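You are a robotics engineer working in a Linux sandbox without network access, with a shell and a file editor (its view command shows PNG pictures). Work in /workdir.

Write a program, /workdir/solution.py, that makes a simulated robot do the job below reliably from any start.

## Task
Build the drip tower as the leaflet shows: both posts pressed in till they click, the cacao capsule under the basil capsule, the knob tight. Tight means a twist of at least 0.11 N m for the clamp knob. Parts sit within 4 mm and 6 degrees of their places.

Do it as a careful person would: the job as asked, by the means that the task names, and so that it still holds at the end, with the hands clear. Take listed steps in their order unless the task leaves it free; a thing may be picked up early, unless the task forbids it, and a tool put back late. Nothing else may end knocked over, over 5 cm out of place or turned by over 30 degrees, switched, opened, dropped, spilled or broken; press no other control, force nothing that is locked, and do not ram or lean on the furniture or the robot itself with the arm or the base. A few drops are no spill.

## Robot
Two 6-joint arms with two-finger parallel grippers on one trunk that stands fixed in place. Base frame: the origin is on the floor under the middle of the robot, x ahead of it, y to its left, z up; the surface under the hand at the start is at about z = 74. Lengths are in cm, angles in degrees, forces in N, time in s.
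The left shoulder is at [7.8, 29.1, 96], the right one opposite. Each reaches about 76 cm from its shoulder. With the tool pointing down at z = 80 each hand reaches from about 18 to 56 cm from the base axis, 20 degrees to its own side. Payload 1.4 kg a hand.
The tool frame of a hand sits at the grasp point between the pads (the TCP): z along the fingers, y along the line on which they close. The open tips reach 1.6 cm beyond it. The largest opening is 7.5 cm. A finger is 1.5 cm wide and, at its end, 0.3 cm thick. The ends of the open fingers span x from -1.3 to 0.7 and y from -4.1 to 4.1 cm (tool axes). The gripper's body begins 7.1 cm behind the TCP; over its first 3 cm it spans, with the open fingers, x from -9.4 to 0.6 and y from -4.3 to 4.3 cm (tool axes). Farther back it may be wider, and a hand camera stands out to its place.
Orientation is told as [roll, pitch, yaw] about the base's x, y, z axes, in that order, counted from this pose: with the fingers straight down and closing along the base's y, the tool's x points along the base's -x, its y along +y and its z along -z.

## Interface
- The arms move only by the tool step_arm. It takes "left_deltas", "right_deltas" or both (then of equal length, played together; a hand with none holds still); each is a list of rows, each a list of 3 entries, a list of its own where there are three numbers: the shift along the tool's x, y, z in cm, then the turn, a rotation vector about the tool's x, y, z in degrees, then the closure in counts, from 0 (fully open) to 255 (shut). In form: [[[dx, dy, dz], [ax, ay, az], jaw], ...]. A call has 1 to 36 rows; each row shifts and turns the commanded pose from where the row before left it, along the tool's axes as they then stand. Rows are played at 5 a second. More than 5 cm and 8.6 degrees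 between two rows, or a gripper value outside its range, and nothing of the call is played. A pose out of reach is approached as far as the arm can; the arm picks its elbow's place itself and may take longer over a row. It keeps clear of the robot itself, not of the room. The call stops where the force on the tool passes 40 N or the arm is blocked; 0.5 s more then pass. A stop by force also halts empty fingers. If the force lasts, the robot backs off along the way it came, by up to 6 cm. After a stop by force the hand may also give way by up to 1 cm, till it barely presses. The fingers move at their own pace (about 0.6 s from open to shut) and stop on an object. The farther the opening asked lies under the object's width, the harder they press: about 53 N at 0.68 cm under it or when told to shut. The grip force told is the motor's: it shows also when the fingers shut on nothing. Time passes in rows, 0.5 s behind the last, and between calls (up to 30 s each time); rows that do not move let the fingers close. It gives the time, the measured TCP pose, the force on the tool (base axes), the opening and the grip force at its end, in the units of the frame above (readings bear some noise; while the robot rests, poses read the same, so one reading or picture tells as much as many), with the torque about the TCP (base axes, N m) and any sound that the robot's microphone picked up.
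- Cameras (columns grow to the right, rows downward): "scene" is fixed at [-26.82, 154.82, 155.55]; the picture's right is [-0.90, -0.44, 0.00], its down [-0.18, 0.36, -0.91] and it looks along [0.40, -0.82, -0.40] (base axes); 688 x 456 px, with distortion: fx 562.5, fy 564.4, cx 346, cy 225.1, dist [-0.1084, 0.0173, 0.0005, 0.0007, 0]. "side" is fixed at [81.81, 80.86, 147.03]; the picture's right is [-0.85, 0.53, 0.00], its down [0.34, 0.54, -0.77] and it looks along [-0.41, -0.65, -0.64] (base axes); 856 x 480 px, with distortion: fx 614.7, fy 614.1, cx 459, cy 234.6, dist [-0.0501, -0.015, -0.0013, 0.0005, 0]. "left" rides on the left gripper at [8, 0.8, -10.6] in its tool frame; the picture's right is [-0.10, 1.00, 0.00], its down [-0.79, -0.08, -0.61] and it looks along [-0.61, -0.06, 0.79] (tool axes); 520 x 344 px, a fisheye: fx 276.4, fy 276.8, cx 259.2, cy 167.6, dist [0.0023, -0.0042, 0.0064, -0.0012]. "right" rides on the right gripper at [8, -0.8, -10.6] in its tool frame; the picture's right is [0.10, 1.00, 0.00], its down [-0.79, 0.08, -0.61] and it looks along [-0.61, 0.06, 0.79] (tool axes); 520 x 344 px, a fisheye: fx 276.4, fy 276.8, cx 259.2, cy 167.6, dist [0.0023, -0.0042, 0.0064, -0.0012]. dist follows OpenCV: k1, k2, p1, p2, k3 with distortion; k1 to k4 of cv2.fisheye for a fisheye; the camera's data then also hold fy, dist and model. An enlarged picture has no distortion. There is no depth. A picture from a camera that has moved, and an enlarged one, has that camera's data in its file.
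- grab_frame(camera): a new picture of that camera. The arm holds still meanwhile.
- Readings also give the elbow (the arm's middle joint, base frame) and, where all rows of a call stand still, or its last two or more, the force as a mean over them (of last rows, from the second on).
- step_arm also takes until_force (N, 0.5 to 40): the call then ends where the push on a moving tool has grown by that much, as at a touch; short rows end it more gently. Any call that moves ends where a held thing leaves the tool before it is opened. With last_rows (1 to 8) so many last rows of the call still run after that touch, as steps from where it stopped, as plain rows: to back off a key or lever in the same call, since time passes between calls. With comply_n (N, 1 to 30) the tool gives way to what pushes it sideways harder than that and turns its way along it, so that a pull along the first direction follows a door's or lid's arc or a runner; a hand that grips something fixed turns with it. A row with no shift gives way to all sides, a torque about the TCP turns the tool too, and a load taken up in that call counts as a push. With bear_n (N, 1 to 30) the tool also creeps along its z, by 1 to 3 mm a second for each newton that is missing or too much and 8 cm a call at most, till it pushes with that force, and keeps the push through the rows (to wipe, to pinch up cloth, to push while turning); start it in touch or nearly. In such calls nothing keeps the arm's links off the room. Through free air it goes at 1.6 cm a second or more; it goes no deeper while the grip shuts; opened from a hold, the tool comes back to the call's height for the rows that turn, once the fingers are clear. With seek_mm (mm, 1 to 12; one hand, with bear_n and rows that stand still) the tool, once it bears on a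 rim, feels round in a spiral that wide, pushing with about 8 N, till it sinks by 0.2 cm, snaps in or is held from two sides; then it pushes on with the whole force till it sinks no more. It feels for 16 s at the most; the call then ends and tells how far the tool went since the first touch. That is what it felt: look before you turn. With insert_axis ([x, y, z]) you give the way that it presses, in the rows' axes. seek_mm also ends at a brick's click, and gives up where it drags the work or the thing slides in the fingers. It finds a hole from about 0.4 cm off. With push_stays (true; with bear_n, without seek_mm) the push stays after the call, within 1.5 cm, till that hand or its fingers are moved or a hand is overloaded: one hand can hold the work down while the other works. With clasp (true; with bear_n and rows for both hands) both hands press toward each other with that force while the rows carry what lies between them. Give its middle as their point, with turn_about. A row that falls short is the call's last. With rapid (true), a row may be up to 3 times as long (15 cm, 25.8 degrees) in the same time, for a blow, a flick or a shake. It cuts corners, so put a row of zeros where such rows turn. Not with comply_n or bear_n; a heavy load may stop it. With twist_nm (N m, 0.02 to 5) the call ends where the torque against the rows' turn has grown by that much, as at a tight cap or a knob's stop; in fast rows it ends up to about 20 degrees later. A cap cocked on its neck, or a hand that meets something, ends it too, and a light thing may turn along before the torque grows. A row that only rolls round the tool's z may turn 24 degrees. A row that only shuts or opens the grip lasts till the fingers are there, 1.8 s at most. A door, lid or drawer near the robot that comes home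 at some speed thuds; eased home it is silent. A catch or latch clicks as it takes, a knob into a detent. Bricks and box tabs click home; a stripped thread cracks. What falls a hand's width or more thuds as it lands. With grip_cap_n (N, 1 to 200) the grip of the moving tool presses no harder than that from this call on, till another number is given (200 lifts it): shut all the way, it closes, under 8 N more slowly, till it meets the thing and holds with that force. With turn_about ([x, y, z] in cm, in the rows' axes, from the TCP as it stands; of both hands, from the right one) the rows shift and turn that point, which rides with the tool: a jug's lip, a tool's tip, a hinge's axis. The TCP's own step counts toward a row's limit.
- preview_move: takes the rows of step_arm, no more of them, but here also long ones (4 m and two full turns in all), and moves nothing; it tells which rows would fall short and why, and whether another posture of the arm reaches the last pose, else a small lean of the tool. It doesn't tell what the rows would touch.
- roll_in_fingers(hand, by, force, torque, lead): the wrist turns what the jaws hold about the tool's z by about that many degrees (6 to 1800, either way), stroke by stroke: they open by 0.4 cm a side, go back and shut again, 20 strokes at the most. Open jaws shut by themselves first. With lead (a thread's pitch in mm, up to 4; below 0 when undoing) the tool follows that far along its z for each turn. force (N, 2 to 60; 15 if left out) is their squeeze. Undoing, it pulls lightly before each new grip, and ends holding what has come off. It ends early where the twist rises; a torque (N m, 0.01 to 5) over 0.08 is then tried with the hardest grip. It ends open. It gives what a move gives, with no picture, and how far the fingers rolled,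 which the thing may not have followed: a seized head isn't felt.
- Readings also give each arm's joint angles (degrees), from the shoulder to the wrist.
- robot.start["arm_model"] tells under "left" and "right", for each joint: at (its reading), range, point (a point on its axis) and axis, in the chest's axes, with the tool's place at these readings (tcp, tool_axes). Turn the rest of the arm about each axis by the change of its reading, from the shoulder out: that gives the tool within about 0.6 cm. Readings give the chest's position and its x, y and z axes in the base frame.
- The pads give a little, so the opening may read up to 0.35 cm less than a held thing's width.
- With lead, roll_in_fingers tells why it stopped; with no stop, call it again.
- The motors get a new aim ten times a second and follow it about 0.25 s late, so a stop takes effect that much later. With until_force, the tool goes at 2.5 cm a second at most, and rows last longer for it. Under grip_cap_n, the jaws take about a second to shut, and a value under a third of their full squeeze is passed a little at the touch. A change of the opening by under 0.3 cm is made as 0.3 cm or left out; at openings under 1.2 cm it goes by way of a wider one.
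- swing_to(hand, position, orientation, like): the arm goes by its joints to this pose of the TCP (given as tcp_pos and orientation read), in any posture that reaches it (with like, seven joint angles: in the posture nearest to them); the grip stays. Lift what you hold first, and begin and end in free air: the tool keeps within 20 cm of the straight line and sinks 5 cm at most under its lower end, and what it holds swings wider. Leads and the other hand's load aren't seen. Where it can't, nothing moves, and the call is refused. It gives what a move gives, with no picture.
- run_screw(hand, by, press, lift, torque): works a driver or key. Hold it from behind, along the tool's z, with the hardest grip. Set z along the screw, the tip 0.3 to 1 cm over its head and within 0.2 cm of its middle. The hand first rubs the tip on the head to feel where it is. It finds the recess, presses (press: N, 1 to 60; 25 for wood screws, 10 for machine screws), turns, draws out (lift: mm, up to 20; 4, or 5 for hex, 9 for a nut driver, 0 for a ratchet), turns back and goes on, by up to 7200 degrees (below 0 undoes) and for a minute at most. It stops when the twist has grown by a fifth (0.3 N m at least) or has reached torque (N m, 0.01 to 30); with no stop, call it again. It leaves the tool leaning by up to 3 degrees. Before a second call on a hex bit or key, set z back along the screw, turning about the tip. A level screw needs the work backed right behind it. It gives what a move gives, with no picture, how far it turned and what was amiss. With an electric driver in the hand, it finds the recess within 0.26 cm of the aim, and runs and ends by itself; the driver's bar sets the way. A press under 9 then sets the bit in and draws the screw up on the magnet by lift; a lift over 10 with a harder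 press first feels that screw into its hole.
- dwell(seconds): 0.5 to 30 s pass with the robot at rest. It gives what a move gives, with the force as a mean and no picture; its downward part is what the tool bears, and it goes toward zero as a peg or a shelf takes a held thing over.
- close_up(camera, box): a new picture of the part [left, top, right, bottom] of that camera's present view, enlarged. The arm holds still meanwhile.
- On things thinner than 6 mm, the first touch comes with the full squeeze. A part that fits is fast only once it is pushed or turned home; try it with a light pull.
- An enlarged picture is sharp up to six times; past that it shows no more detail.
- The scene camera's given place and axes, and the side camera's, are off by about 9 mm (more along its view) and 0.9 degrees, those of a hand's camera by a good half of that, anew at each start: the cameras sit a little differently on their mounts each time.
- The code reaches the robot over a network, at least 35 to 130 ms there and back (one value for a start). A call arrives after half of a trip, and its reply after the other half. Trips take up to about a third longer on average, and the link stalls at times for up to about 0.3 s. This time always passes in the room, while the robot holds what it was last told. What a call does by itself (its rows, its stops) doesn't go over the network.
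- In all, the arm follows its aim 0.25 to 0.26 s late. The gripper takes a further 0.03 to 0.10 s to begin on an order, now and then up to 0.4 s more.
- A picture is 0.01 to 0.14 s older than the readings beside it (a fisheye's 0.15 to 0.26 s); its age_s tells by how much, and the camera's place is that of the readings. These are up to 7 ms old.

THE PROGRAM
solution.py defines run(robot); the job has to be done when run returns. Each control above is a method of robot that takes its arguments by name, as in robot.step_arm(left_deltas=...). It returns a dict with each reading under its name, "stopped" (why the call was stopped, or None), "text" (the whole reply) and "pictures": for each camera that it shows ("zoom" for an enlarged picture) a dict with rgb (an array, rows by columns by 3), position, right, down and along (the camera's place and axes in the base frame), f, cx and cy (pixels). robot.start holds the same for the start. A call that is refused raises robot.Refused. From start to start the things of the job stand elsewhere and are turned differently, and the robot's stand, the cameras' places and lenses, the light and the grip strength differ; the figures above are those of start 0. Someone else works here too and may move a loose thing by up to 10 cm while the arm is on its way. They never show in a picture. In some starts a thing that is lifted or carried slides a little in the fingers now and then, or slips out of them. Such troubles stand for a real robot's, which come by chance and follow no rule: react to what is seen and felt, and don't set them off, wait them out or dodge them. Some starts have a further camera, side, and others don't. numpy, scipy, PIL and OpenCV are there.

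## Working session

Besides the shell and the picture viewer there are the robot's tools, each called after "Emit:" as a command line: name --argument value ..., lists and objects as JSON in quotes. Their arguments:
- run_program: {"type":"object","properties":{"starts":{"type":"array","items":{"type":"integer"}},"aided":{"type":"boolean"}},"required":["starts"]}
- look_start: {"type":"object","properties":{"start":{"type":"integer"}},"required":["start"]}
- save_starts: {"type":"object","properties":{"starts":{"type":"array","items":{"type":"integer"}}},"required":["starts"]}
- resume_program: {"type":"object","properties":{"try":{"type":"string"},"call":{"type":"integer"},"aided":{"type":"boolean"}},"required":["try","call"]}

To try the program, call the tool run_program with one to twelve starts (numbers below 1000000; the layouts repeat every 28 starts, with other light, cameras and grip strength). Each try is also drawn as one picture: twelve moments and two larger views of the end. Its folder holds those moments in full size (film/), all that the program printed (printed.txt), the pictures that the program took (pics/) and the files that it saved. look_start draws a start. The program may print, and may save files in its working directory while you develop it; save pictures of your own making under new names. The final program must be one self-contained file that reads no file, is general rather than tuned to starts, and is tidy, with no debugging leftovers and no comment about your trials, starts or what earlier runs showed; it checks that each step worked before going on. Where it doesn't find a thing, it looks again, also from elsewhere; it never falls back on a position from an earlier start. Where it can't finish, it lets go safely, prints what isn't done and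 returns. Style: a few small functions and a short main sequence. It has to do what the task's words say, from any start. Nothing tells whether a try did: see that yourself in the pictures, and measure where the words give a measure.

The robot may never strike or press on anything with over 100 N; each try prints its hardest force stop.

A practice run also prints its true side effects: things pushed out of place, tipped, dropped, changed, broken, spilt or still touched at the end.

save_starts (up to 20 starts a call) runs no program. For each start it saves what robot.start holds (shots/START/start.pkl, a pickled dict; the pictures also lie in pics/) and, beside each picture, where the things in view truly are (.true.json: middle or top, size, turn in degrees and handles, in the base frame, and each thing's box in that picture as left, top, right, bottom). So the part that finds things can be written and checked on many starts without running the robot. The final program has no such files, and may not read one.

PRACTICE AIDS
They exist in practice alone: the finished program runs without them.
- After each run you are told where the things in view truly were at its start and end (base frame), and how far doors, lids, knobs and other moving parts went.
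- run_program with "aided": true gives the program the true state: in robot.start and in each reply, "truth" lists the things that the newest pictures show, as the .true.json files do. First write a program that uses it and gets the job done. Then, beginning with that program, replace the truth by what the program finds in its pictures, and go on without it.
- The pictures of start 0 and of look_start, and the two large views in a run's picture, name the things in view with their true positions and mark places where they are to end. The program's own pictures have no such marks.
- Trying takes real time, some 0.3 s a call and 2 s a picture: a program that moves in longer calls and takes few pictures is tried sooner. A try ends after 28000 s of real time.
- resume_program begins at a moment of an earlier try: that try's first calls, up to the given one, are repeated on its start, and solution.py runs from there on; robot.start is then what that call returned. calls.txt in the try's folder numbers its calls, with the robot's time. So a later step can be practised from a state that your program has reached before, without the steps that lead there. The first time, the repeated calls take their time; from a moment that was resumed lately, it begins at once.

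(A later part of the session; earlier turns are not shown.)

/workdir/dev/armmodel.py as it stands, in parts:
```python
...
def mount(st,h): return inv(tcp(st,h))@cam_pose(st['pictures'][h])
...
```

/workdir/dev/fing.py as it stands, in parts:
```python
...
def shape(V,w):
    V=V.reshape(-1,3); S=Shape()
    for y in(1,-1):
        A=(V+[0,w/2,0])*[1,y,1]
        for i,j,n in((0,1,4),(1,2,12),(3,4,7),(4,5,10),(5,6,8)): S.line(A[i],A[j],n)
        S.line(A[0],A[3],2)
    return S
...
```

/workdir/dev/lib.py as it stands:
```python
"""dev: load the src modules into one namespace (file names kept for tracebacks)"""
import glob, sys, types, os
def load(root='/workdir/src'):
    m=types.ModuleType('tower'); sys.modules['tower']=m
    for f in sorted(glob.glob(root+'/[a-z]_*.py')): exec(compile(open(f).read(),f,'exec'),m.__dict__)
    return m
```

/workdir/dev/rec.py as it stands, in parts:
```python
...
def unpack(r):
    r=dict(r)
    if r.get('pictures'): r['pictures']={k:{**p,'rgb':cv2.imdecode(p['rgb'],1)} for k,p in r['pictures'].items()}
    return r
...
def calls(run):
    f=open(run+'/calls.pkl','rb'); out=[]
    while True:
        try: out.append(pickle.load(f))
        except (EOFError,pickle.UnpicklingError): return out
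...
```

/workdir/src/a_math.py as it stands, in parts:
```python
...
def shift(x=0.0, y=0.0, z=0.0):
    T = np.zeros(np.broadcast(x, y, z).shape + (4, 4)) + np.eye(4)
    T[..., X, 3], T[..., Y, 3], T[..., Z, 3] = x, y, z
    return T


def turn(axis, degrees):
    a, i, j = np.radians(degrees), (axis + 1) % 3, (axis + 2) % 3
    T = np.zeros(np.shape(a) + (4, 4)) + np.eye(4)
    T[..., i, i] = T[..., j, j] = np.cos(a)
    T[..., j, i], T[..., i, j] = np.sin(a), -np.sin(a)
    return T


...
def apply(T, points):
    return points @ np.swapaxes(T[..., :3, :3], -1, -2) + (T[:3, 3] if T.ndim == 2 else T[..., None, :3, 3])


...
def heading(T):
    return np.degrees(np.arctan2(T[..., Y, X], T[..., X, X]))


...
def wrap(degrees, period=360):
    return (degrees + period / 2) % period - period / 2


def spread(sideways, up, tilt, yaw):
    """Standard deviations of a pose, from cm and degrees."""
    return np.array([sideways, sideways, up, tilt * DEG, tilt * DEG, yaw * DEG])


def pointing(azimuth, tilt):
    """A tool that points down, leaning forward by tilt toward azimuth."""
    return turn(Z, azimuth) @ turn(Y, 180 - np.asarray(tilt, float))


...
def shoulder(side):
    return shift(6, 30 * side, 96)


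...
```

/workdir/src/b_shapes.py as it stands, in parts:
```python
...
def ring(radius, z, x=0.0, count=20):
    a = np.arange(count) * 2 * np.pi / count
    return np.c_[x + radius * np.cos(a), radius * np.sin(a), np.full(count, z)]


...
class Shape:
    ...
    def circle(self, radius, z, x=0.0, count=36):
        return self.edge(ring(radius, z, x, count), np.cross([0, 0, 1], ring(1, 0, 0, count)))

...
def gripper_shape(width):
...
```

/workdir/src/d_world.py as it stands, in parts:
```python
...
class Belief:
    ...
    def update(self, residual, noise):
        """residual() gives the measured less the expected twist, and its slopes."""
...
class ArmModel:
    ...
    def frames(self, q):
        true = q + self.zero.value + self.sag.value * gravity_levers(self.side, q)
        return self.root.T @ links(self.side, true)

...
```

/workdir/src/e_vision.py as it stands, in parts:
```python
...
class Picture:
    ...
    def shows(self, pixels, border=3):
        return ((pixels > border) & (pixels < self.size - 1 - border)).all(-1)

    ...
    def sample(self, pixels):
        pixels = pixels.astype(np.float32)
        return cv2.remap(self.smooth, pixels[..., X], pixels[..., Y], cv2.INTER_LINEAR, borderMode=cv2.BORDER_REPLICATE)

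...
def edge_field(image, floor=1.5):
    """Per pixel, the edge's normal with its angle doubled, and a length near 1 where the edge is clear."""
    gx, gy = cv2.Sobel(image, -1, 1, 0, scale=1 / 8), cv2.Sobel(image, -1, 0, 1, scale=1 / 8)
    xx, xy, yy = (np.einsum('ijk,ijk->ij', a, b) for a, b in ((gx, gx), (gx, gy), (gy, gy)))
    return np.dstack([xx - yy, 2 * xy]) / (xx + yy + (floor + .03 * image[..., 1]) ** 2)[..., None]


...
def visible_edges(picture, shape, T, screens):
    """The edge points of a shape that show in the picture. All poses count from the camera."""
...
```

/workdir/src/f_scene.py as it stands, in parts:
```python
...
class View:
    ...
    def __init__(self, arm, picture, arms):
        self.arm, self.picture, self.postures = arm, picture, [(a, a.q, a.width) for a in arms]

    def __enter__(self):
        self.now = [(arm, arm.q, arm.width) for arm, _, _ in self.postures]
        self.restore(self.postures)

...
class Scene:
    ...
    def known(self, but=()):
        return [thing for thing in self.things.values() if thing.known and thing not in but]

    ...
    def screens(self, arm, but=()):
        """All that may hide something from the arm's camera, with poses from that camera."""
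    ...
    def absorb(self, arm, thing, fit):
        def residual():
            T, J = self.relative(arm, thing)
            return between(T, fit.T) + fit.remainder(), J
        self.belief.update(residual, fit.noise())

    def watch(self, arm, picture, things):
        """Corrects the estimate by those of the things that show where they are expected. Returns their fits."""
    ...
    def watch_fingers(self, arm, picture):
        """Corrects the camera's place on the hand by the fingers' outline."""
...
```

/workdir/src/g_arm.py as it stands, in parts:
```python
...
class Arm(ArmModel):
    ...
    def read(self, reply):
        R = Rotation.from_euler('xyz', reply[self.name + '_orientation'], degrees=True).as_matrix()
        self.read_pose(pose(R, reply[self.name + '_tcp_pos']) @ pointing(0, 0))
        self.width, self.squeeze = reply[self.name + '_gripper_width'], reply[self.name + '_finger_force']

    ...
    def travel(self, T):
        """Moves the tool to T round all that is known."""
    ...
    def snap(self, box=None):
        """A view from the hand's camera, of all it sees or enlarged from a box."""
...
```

View /workdir/tmp/a.png

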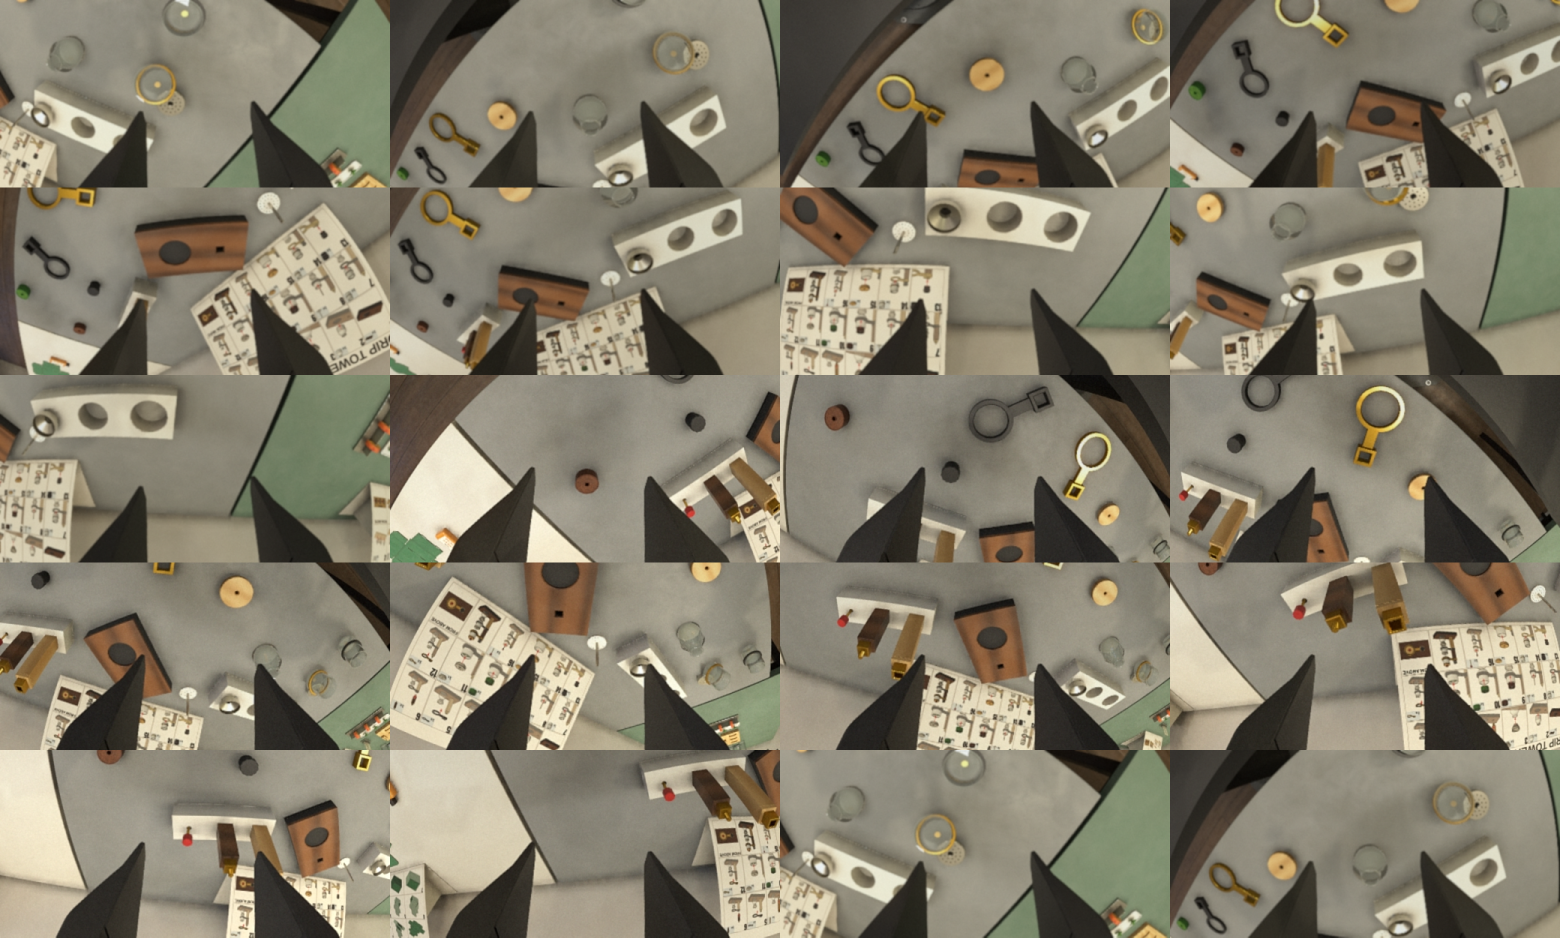

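```bash
cd /workdir/src; cat > h_survey.py <<'E'


# ---------------------------------------------------------------- finding the things

SURVEY = [  # swing from the shoulder (outward), distance from it, height, the tool's turn beyond the swing, its tilt
    (28, 26, 96, 10, -4), (-5, 23, 94, -25, -10), (-45, 28, 96, 15, -3), (-48, 40, 100, 25, 8), (-30, 47, 100, -15, 18),
    (-22, 36, 101, 0, 14), (-8, 46, 99, 22, 15), (8, 36, 100, -15, 12), (20, 44, 100, -5, 16)]
UPPER_HALVES = (30, 0, 280, 230), (240, 0, 490, 230)
WHOLE_TABLE = (16, -64), (88, 72)
RACK_PLACES = {FUNNEL: (FUNNEL_RACK, shift(z=3.6)), LONG_POST: (POST_RACK, shift(-6.5, 0, 2.4)),
               SHORT_POST: (POST_RACK, shift(z=2.45)), NEEDLE: (POST_RACK, shift(6.6, 0, .5))}
YAWS = {BASE: range(0, 360, 5), FUNNEL_RACK: range(0, 360, 4), POST_RACK: range(0, 180, 4),
        SMALL_ARM: range(0, 360, 6), LARGE_ARM: range(0, 360, 6)}


class TopView:
    """What several views show of level planes over a region of the table."""
    CELL = .2

    def __init__(self, scene, views, region):
        self.origin = np.array(region[0], float)
        self.cells = (np.subtract(region[1], region[0]) / self.CELL / 8).astype(int) * 8
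        self.sources, self.fields, self.evidences = [], {}, {}
        for view in views:
            with view:
                self.sources.append((view.picture, view.arm.camera, self.free_pixels(view.arm, view.picture)))

    @staticmethod
    def free_pixels(arm, picture):
        """A mask of the pixels that neither the hand nor the picture's border spoils."""
        mask = np.ones(picture.rgb.shape[:2], np.uint8)
        for solid in gripper_shape(round(arm.width, 1)).solids[:-1]:
            pixels = picture.pixels(apply(inv(arm.mount.T), solid.vertices))
            cv2.fillConvexPoly(mask, cv2.convexHull(pixels.astype(np.int32)), 0)
        mask[int(.87 * len(mask)):] = 0
        return cv2.erode(mask, np.ones((9, 9), np.uint8), borderValue=0)

    def place(self, row, column):
        return self.origin + self.CELL * np.array([row, column])

    def planes(self, height):
        """For each view, the plane at this height as an image (rows along x), and how much each cell counts."""
        grid = np.moveaxis(np.mgrid[3.5:self.cells[0]:8, 3.5:self.cells[1]:8], 0, -1) * self.CELL + self.origin
        points = np.dstack([grid, np.full(grid.shape[:2], TABLE + height)])
        for picture, camera, free in self.sources:
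            seen = apply(inv(camera), points)
            maps = np.dstack([picture.pixels(seen), 1 / (1 + (norm(seen, axis=2) / 40) ** 6)]).astype(np.float32)
            u, v, weight = cv2.split(cv2.resize(maps, tuple(self.cells[::-1])))
            yield cv2.remap(picture.smooth, u, v, cv2.INTER_LINEAR), weight * cv2.remap(free, u, v, cv2.INTER_NEAREST)

    def field(self, height):
        if height not in self.fields:
            total, weights = 0, .15
            for image, weight in self.planes(height):
                total, weights = total + edge_field(image) * weight[..., None], weights + weight
            self.fields[height] = cv2.GaussianBlur(total / weights[..., None], (0, 0), .8)
        return self.fields[height]

    def evidence(self, height, direction):
        """How clearly each cell shows a level edge in one of twelve directions; with a margin of 32 cm."""
        if (height, direction) not in self.evidences:
            angle = direction * np.pi / 6
            along = self.field(height) @ np.float32([np.cos(angle), -np.sin(angle)])
            self.evidences[height, direction] = np.pad(along, 160)
        return self.evidences[height, direction]

    def candidates(self, shape, yaws, count):
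        """The poses on the table at which an upright shape's level edges show best."""
        level = np.abs(shape.directions[:, Z]) < .01
        points, directions = shape.points[level], shape.directions[level]
        stride, scores = 1 if len(yaws) == 1 else 2, []
        for yaw in yaws:
            spots, tangents = apply(turn(Z, yaw), points), apply(turn(Z, yaw), directions)
            bins = np.round(np.arctan2(tangents[:, Y], tangents[:, X]) * 12 / np.pi).astype(int) % 12
            starts = np.round(spots[:, :2] / self.CELL).astype(int) + 160
            scores.append(sum(self.evidence(round(z * 4) / 4, b)[i:i + self.cells[0]:stride, j:j + self.cells[1]:stride]
                              for (i, j), z, b in list(zip(starts, spots[:, Z], bins))[::stride]))
        best, which = np.max(scores, 0), np.argmax(scores, 0)
        rows, columns = np.nonzero(best == cv2.dilate(best, np.ones((11, 11), np.uint8)))
        order = np.argsort(-best[rows, columns])[:count]
        return [shift(*self.place(stride * i, stride * j), TABLE) @ turn(Z, yaws[which[i, j]])
                for i, j in zip(rows[order], columns[order])]


def survey(arm):
    """Views of the arm's side of the table: from each place a whole picture and two enlarged ones."""
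    whole, enlarged = [], []
    for swing, distance, height, extra, tilt in SURVEY:
        place = shoulder(arm.side) @ turn(Z, swing * arm.side) @ shift(distance, 0, height - 96)
        arm.travel(place @ pointing(extra * arm.side, tilt))
        whole.append(arm.snap())
        enlarged += [arm.snap(box) for box in UPPER_HALVES]
    arm.travel(arm.home)
    return whole, enlarged


def wood_patches(scene, view):
    """Poses for the base where a view shows a red-brown patch of about its size."""
    top = TopView(scene, [view], WHOLE_TABLE)
    image, weight = next(top.planes(2.95))
    tint = np.log(image[..., 0] + 5) - np.log(image[..., 2] + 5)
    wood = (tint > np.percentile(tint[weight > .1], 35) + .45) & (weight > .02)
    wood = cv2.morphologyEx(wood.astype(np.uint8), cv2.MORPH_OPEN, np.ones((9, 9), np.uint8))
    for contour in cv2.findContours(wood, cv2.RETR_EXTERNAL, cv2.CHAIN_APPROX_SIMPLE)[0]:
        middle, sides, angle = cv2.minAreaRect(contour[..., ::-1].copy())
        short, long = np.sort(sides) * top.CELL
        if 8 < short < 16 and 14 < long < 27:
            for yaw in np.array([0, 180]) + angle + 90 * (sides[0] < sides[1]):
                yield shift(*top.place(*middle), TABLE) @ turn(Z, yaw)


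def find_base(scene, views):
    """Finds the base with one arm that is not calibrated yet. Returns whether it did."""
    base, fits = scene[BASE], []
    for view in views:
        for T in wood_patches(scene, view):
            with view:
                guess, prior = inv(view.arm.camera) @ T, np.diag(spread(1.2, 2, 4, 4) ** 2)
                fit = Fit(view.picture, base.shape, guess, prior, scene.screens(view.arm, [base]))
            if fit.score > .65 and fit.count > 100 and (not base.known or abs(wrap(heading(T) - heading(base.T))) < 45):
                fits.append((fit.score ** 3 * fit.count, fit, view, T))
    if fits:
        _, fit, view, T = max(fits, key=lambda entry: entry[0])
        with view:
            if not base.known:
                base.put(T, spread(20, 0, 0, 30))
            scene.absorb(view.arm, base, fit)
    return bool(fits)


def review(scene, views, things):
    """Corrects the estimate by the things in each of the views. Returns each thing's fits."""
    fits = {thing: [] for thing in things}
    for view in views:
        with view:
            for thing, fit in scene.watch(view.arm, view.picture, things).items():
                fits[thing].append(fit)
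    return fits
E
cat > ../dev/off.py <<'E'
import sys,time,pickle,glob; sys.path.insert(0,'/workdir/dev')
import lib,rec,numpy as np,cv2,json
np.set_printoptions(precision=2,suppress=True,linewidth=200)
m=lib.load(); globals().update({k:v for k,v in m.__dict__.items() if not k.startswith('__')})
def truth(s):
    th={}
    for f in glob.glob(f'/workdir/shots/{s}/pics/*.true.json'):
        for t in json.load(open(f))['things']: th[t['name']]=t
    return th
def tpose(t):
    T=shift(*t['centre'][:2],t['foot_top_z'][0])@turn(Z,t['yaw'])
    return T@shift({SMALL_ARM:-5.2,LARGE_ARM:-5.35}.get(t['name'],0))
def load_views(run):
    log=rec.calls(run)
    class R:
        start=rec.unpack(log[0][2])
        def grab_frame(**k): return R.r
        close_up=grab_frame
    sc=Scene(); arms={n:Arm(R,sc,n) for n in('left','right')}; whole=[]; enl=[]
    for k,a,r in log[1:]:
        if k=='step_arm':
            for x in sc.arms: x.read(r)
        else: R.r=rec.unpack(r); (whole if k=='grab_frame' else enl).append(arms[a['camera']].snap())
    return sc,whole,enl,{t['name']:t for t in R.start['truth']}
def overlay(sc,view,k=1,things=None,gam=.8):
    with view:
        p=view.picture; im=cv2.resize((255*(p.rgb[:,:,::-1]/255)**gam).astype(np.uint8),None,fx=k,fy=k,interpolation=cv2.INTER_CUBIC)
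        for t in things or sc.known():
            T=inv(view.arm.camera)@t.pose; P,_=visible_edges(p,t.shape,T,sc.screens(view.arm,[t])+[(t.shape,T,-.03)])
            for x,y in p.pixels(apply(T,P)): cv2.circle(im,(int((x*k+(k-1)/2)*16),int((y*k+(k-1)/2)*16)),14,(255,0,255),-1,cv2.LINE_AA,4)
    return im
def sheet(ims,cols,path='/workdir/tmp/a.png'):
    h,w=max(i.shape[0] for i in ims),max(i.shape[1] for i in ims); ims=[cv2.copyMakeBorder(i,0,h-i.shape[0],0,w-i.shape[1],0) for i in ims]; ims+=[ims[0]*0]*(-len(ims)%cols)
    cv2.imwrite(path,np.vstack([np.hstack(ims[i:i+cols]) for i in range(0,len(ims),cols)]))
E
cat > ../dev/t6.py <<'E'
from off import *
for run in sys.argv[1:]:
    sc,whole,enl,tr=load_views('../runs/'+run); t=time.time()
    for a in sc.arms:
        vs=[v for v in whole if v.arm is a]
        for v in vs[:2]:
            with v: print(sc.watch_fingers(a,v.picture),end=' ')
        print(find_base(sc,vs),end=' ')
    base=sc[BASE]; print(time.time()-t)
    for k in range(2):
        f=review(sc,whole,[base])[base]; print(np.array([x.score for x in f]),base.T[:3,3],heading(base.T).round(1),tr[BASE]['centre'],tr[BASE]['yaw'])
    t=time.time(); top=TopView(sc,whole,WHOLE_TABLE); G=tpose(tr[BASE])@inv(base.T)
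    for n in SHAPES:
        if n in RACK_PLACES or n==BASE: continue
        c=top.candidates(SHAPES[n],YAWS.get(n,[0]),8); T=tpose(tr[{FUNNEL_RACK:FUNNEL,POST_RACK:SHORT_POST}.get(n,n)]); d=[norm((G@x-T)[:2,3]) for x in c]
        print(f'{n.split()[0]}:{np.argmin(d)}/{min(d):.1f}',end=' ')
    print(time.time()-t)
ims=[np.clip(norm(top.field(z),axis=2)*400,0,255).astype(np.uint8)[::-1,::-1] for z in(0,1.5,3.5,6.75)]; sheet(ims,2)
E
cd ../dev; python3 t6.py 011_start5 011_start13 011_start19 012_start14 012_start0
```

```text
True True True True True True 0.34459948539733887
[0.   0.72 0.89 0.89 0.93 1.   0.96 0.62 0.   0.89 0.87 0.88 0.91 0.88 0.   0.  ] [55.62  5.9  74.  ] 102.5 [55.0, 5.7, 75.5] 102.0
[0.   0.73 0.89 0.89 0.93 1.   0.97 0.55 0.   0.89 0.88 0.88 0.91 0.88 0.   0.  ] [55.61  5.79 74.  ] 102.5 [55.0, 5.7, 75.5] 102.0
small:1/0.2 infusion:2/0.5 rum:0/0.4 stem:0/0.2 cacao:0/0.5 basil:1/0.3 drip:1/0.1 reservoir:7/0.3 clamp:0/0.4 small:0/0.5 large:0/0.1 funnel:0/0.3 post:1/0.1 3.8152008056640625
True True True True True False 0.19945263862609863
[0.   0.89 0.92 0.88 1.01 1.   0.   0.   0.   0.87 0.86 0.88 0.95 0.87 0.   0.  ] [47.65  6.42 74.  ] 97.6 [47.2, 6.9, 75.5] 98.0
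[0.63 0.88 0.91 0.88 1.01 1.   0.   0.   0.   0.86 0.87 0.89 0.95 0.88 0.   0.  ] [47.84  6.45 74.  ] 97.7 [47.2, 6.9, 75.5] 98.0
small:3/0.3 infusion:3/0.4 rum:3/14.8 stem:1/0.1 cacao:0/0.7 basil:3/0.8 drip:4/0.2 reservoir:1/0.1 clamp:0/0.6 small:1/0.1 large:0/0.1 funnel:0/0.2 post:0/0.5 2.8689448833465576
True True True True True True 0.21752595901489258
[0.   0.85 0.86 0.87 0.99 0.9  0.   0.   0.   0.85 0.88 0.92 0.   0.99 0.   0.  ] [39.71 -2.92 74.  ] -39.0 [39.2, -2.5, 75.5] -39.0
[0.   0.85 0.86 0.87 0.99 0.91 0.   0.   0.   0.84 0.88 0.92 0.   1.   0.   0.  ] [39.82 -2.84 74.  ] -39.0 [39.2, -2.5, 75.5] -39.0
small:3/0.5 infusion:0/0.1 rum:4/0.3 stem:1/0.4 cacao:0/0.4 basil:1/0.4 drip:6/30.9 reservoir:2/0.4 clamp:0/0.1 small:1/0.3 large:0/0.1 funnel:0/0.4 post:0/0.3 2.906388521194458
True True True True True True 0.34429407119750977
[0.   0.66 0.85 0.9  0.89 0.86 0.88 0.89 0.88 0.75 0.78 0.93 0.89 0.97 0.9  0.99 0.87 0.68] [56.14 -3.31 74.  ] -137.2 [55.8, -3.6, 75.5] -138.0
[0.82 0.66 0.86 0.91 0.89 0.86 0.88 0.89 0.88 0.75 0.77 0.92 0.89 0.96 0.9  0.99 0.87 0.67] [56.12 -3.41 74.  ] -137.2 [55.8, -3.6, 75.5] -138.0
small:2/0.1 infusion:1/0.4 rum:0/0.5 stem:1/0.2 cacao:0/0.4 basil:4/0.5 drip:5/4.4 reservoir:1/0.3 clamp:0/0.3 small:1/0.5 large:0/0.3 funnel:0/0.6 post:0/0.5 2.833301305770874
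True True True True True True 0.38726234436035156
[0.85 0.87 0.89 0.92 1.   0.91 0.63 0.87 0.95 0.   0.   0.89 0.92 0.9  0.91 0.97 0.89 0.  ] [52.66 10.25 74.  ] -119.6 [51.5, 11.1, 75.5] -119.0
[0.85 0.87 0.89 0.92 1.   0.91 0.63 0.87 0.94 0.   0.   0.89 0.92 0.9  0.9  0.97 0.89 0.  ] [52.64 10.23 74.  ] -119.6 [51.5, 11.1, 75.5] -119.0
small:6/0.1 infusion:0/0.1 rum:0/0.2 stem:4/0.2 cacao:0/0.2 basil:1/0.2 drip:1/0.2 reservoir:2/0.2 clamp:0/0.1 small:1/0.2 large:0/0.3 funnel:0/0.7 post:0/0.1 2.891854763031006
```

View /workdir/tmp/a.png

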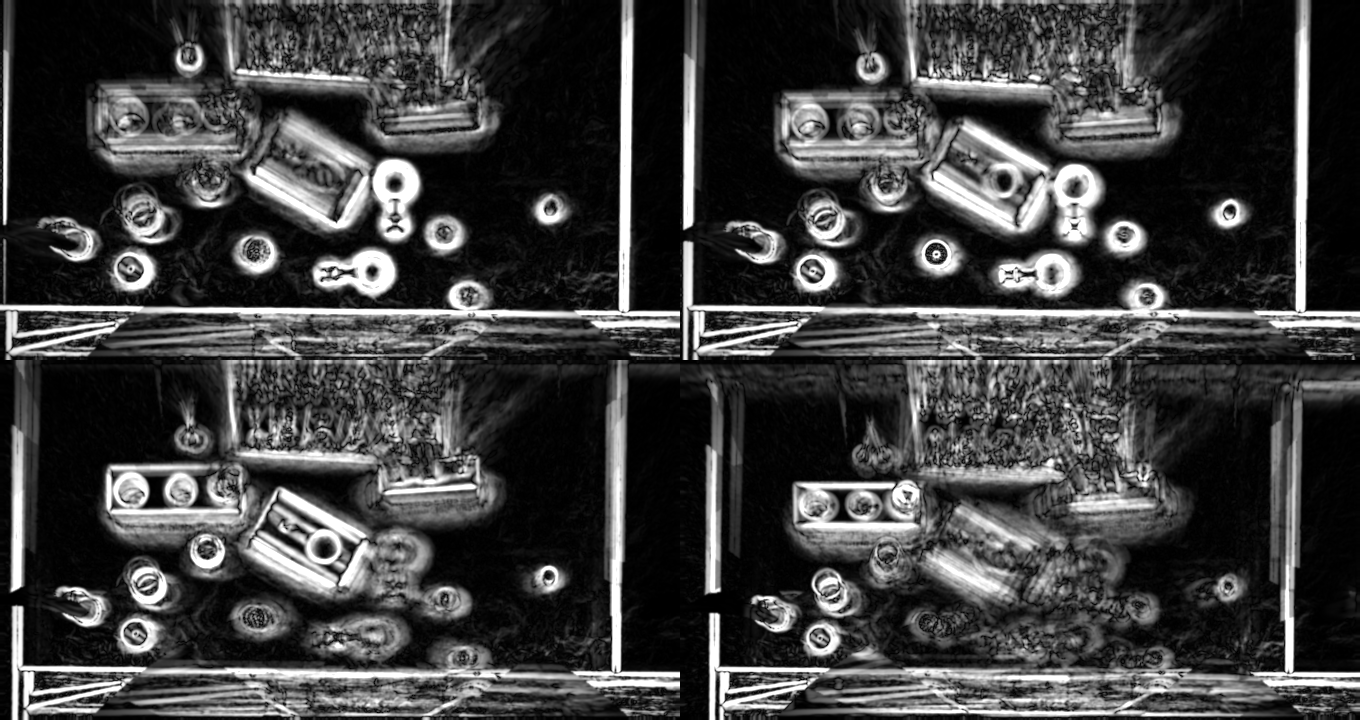

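```bash
cd /workdir/src; cat >> h_survey.py <<'E'


def tints(picture, pixels):
    """How much more red than green, and green than blue, the pixels are."""
    return -np.diff(np.log(picture.sample(pixels[None])[0] + 8), axis=1)


def table_tint(views):
    points = np.moveaxis(np.mgrid[30:60:2, -45:55:2, TABLE:TABLE + 1], 0, -1).reshape(-1, 3)
    samples = []
    for view in views:
        with view:
            pixels = view.picture.pixels(apply(inv(view.arm.camera), points))
        samples.append(tints(view.picture, pixels)[view.picture.shows(pixels) & (pixels[:, Y] < 120)])
    return np.median(np.vstack(samples), 0)


def best_views(views, shape, T, count):
    """The views that show a shape at T largest and with little of it behind the fingers."""
    worth = []
    for view in views:
        points = apply(inv(view.camera) @ T, shape.skin)
        pixels = view.picture.pixels(points)
        column, row = pixels[view.picture.shows(pixels)].astype(int).T
        worth.append((view.free[row, column].sum() / len(points)) ** 2 * view.picture.focal[0] ** .5 / norm(points[0]))
    return [views[i] for i in np.argsort(worth)[::-1][:count] if worth[i] > .25 * max(worth)]


def judge(scene, views, thing, T, sigma):
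    """How well the views bear out that the thing is at about T."""
    thing.put(T, sigma)
    scores, colours = [], []
    for view in best_views(views, thing.shape, T, 4):
        with view:
            fit = scene.fit(view.arm, view.picture, thing)
            if fit.count >= 10:
                scores.append((fit.score, fit.count))
                colours.append(np.median(tints(view.picture, view.picture.pixels(apply(fit.T, PATCHES[thing.name]))), 0) - view.arm.grey)
    thing.known = False
    return (np.average(np.array(scores)[:, 0], weights=np.array(scores)[:, 1]), np.median(colours, 0)) if scores else (0, np.zeros(2))

PATCHES = {FLASK: ring(1.5, 3), GLASS: ring(2.8, 3.4), RESERVOIR: ring(3.1, 3.2), FILTER: ring(1.5, .43), CACAO: ring(1.3, 2.1), BASIL: ring(1.3, 2.1),
 SPREADER: ring(1.6, 1.58), LID: ring(1.6, 1.5), KNOB: ring(.8, 2.48), SMALL_ARM: ring(3.1, .9, ARM_REACH), LARGE_ARM: ring(3.4, .9, ARM_REACH), FUNNEL_RACK: ring(3.6, 4.45, -18.8), POST_RACK: ring(2,4.47,6.6)}
E
python3 - <<'E'
p='/workdir/src/h_survey.py'; s=open(p).read()
a=s.index('        self.sources, self.fields'); b=s.index('    def place(')
s=s[:a]+'''        self.sources, self.fields, self.evidences = [(v.picture, v.camera, v.free) for v in views], {}, {}

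'''+s[b:]
s=s.replace('def __init__(self, scene, views, region)','def __init__(self, views, region)').replace('TopView(scene, [view]','TopView([view]').replace('wood_patches(scene, view)','wood_patches(view)')
s=s.replace('''        with view:
            pixels = view.picture.pixels(apply(inv(view.arm.camera), points))
''','''        pixels = view.picture.pixels(apply(inv(view.camera), points))
''')
open(p,'w').write(s)
p='/workdir/src/f_scene.py'; s=open(p).read()
s=s.replace('''    def __enter__(self):''','''        self.q, self.width = arm.q, arm.width

    @property
    def camera(self):
        return self.arm.frames(self.q)[6] @ self.arm.mount.T

    @cached_property
    def free(self):
        """A mask of the pixels that neither the hand nor the picture's border spoils."""
        mask = np.ones(self.picture.rgb.shape[:2], np.uint8)
        for solid in gripper_shape(round(self.width, 1)).solids[:-1]:
            pixels = self.picture.pixels(apply(inv(self.arm.mount.T), solid.vertices)).clip(-3000, 3000)
            cv2.fillConvexPoly(mask, cv2.convexHull(pixels.astype(np.int32)), 0)
        mask[int(self.picture.pixels(np.array([0, .5, 1]))[Y]):] = 0
        return cv2.erode(mask, np.ones((9, 9), np.uint8), borderValue=0)

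    def __enter__(self):''').replace('for a in arms]\n\n        self.q,','for a in arms]\n        self.q,')
open(p,'w').write(s)
E
cat > ../dev/t6.py <<'E'
from off import *
res={}
for run in sys.argv[1:]:
    sc,whole,enl,tr=load_views('../runs/'+run); t=time.time()
    for a in sc.arms:
        vs=[v for v in whole if v.arm is a]
        for v in vs[:2]:
            with v: sc.watch_fingers(a,v.picture)
        find_base(sc,vs)
    base=sc[BASE]
    for k in range(2): review(sc,whole,[base])
    for a in sc.arms: a.grey=table_tint([v for v in whole if v.arm is a])
    top=TopView(whole,WHOLE_TABLE); G=tpose(tr[BASE])@inv(base.T)
    for n in SHAPES:
        if n in RACK_PLACES or n==BASE: continue
        c=top.candidates(SHAPES[n],YAWS.get(n,[0]),12); T=tpose(tr[{FUNNEL_RACK:FUNNEL,POST_RACK:SHORT_POST}.get(n,n)]); d=np.array([norm((G@x-T)[:2,3]) for x in c])
        J=[judge(sc,enl+whole,sc[n],x,spread(.3,0,0,3)) for x in c]; good=[J[i] for i in np.flatnonzero(d<1)]; i=max(np.flatnonzero(d>1),key=lambda i:J[i][0])
        near=min(tr,key=lambda k:norm((G@c[i])[:2,3]-tr[k]['centre'][:2])); dd=norm((G@c[i])[:2,3]-tr[near]['centre'][:2])
        res.setdefault(n,[]).append((f'{good[0][0]:.2f}({good[0][1][0]:.2f},{good[0][1][1]:.2f})' if good else 'miss')+f'/{J[i][0]:.2f}'+(near.split()[-1][:3] if dd<6 else '-'))
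    print(time.time()-t)
for n,v in res.items(): print(n[:10].ljust(10),*[x.ljust(25) for x in v])
E
cd ../dev; python3 t6.py 011_start5 011_start13 011_start19 012_start14 012_start0
```

```text
12.096385955810547
13.70511245727539
15.37410831451416
16.474327087402344
14.63865065574646
small flas 0.82(-0.01,0.03)/0.60res  0.79(-0.02,0.05)/0.51-    0.81(-0.02,0.04)/0.52res  0.69(-0.02,0.03)/0.49res  0.76(-0.03,0.04)/0.45res 
infusion g 0.83(0.02,0.02)/0.69res   0.74(0.01,0.04)/0.50fla   0.81(0.01,0.01)/0.67res   0.77(0.00,0.01)/0.52res   0.76(0.01,0.01)/0.61res  
rum reserv 0.60(0.07,0.16)/0.57arm   miss/0.52gla              0.82(0.25,0.86)/0.52gla   0.55(0.09,0.21)/0.52arm   0.78(0.21,0.69)/0.45gla  
stem filte 1.00(-0.05,-0.05)/0.61cap 0.99(-0.01,-0.04)/0.57cap 1.01(-0.01,0.01)/0.58cap  0.99(-0.03,-0.03)/0.62cap 0.96(-0.01,0.01)/0.67cap 
cacao caps 0.99(0.36,0.22)/1.00cap   0.95(0.36,0.21)/0.98cap   0.97(0.36,0.21)/0.98cap   0.98(0.36,0.21)/0.98cap   0.98(0.36,0.21)/0.93cap  
basil caps 1.00(-0.34,0.73)/0.99cap  0.98(-0.35,0.75)/0.95cap  0.98(-0.35,0.74)/0.97cap  0.98(-0.34,0.72)/0.98cap  0.93(-0.30,0.61)/0.98cap 
drip sprea 0.94(0.04,0.05)/0.72res   0.87(0.04,0.08)/0.71fla   miss/0.65fla              miss/0.67arm              0.88(0.03,0.04)/0.62fla  
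reservoir  0.80(0.04,0.20)/0.72res   0.92(0.15,0.32)/0.68fla   0.94(0.16,0.36)/0.74res   0.87(0.14,0.30)/0.63res   0.91(0.18,0.35)/0.70gla  
clamp knob 0.96(0.01,-0.01)/0.73fla  0.96(0.01,-0.03)/0.56arm  0.92(0.01,-0.02)/0.59arm  0.88(0.02,-0.00)/0.59arm  0.94(0.02,-0.02)/0.58spr 
small ring 0.94(0.01,-0.02)/0.78arm  0.91(0.02,-0.02)/0.64arm  0.92(0.01,-0.02)/0.70arm  0.95(0.01,-0.02)/0.62arm  0.93(0.01,-0.02)/0.66arm 
large ring 0.94(0.27,0.95)/0.73arm   0.90(0.25,0.94)/0.67arm   0.95(0.28,1.06)/0.75-     0.89(0.00,0.32)/0.64arm   0.94(0.28,1.02)/0.83-    
funnel rac 0.99(-0.02,-0.01)/0.55-   0.96(-0.01,-0.00)/0.57-   0.94(-0.01,0.00)/0.60-    0.93(-0.01,0.01)/0.55-    0.95(-0.01,0.02)/0.56-   
post rack  0.77(0.05,0.07)/0.67-     0.78(0.05,0.05)/0.69-     0.74(0.05,0.06)/0.76bas   0.82(0.05,0.06)/0.76bas   0.85(0.05,0.06)/0.70bas  
```

```bash
cd /workdir; ls; ls src dev runs; wc -l src/*.py
```

```text
dev
pics
runs
shots
solution.py
src
start0
tmp
dev:
__pycache__
armmodel.py
ba.pkl
ba.py
bot2.py
cal4.py
fing.py
geo.py
kin.py
kin0.py
layouts.py
lib.py
mont.py
mv.py
off.py
parts0.py
rec.py
t1.py
t2.py
t3.py
t4.py
t5.py
t6.py

runs:
002_start0
003_start0
004_start0
005_start0
006_start0
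007_start0
007_start15
007_start4
008_start4
009_start4
010_start4
011_start0
011_start13
011_start19
011_start5
012_start0
012_start14

src:
a_math.py
b_shapes.py
c_parts.py
d_world.py
e_vision.py
f_scene.py
g_arm.py
h_survey.py
  146 src/a_math.py
  157 src/b_shapes.py
   60 src/c_parts.py
  139 src/d_world.py
  170 src/e_vision.py
  137 src/f_scene.py
  163 src/g_arm.py
  167 src/h_survey.py
 1139 total
```

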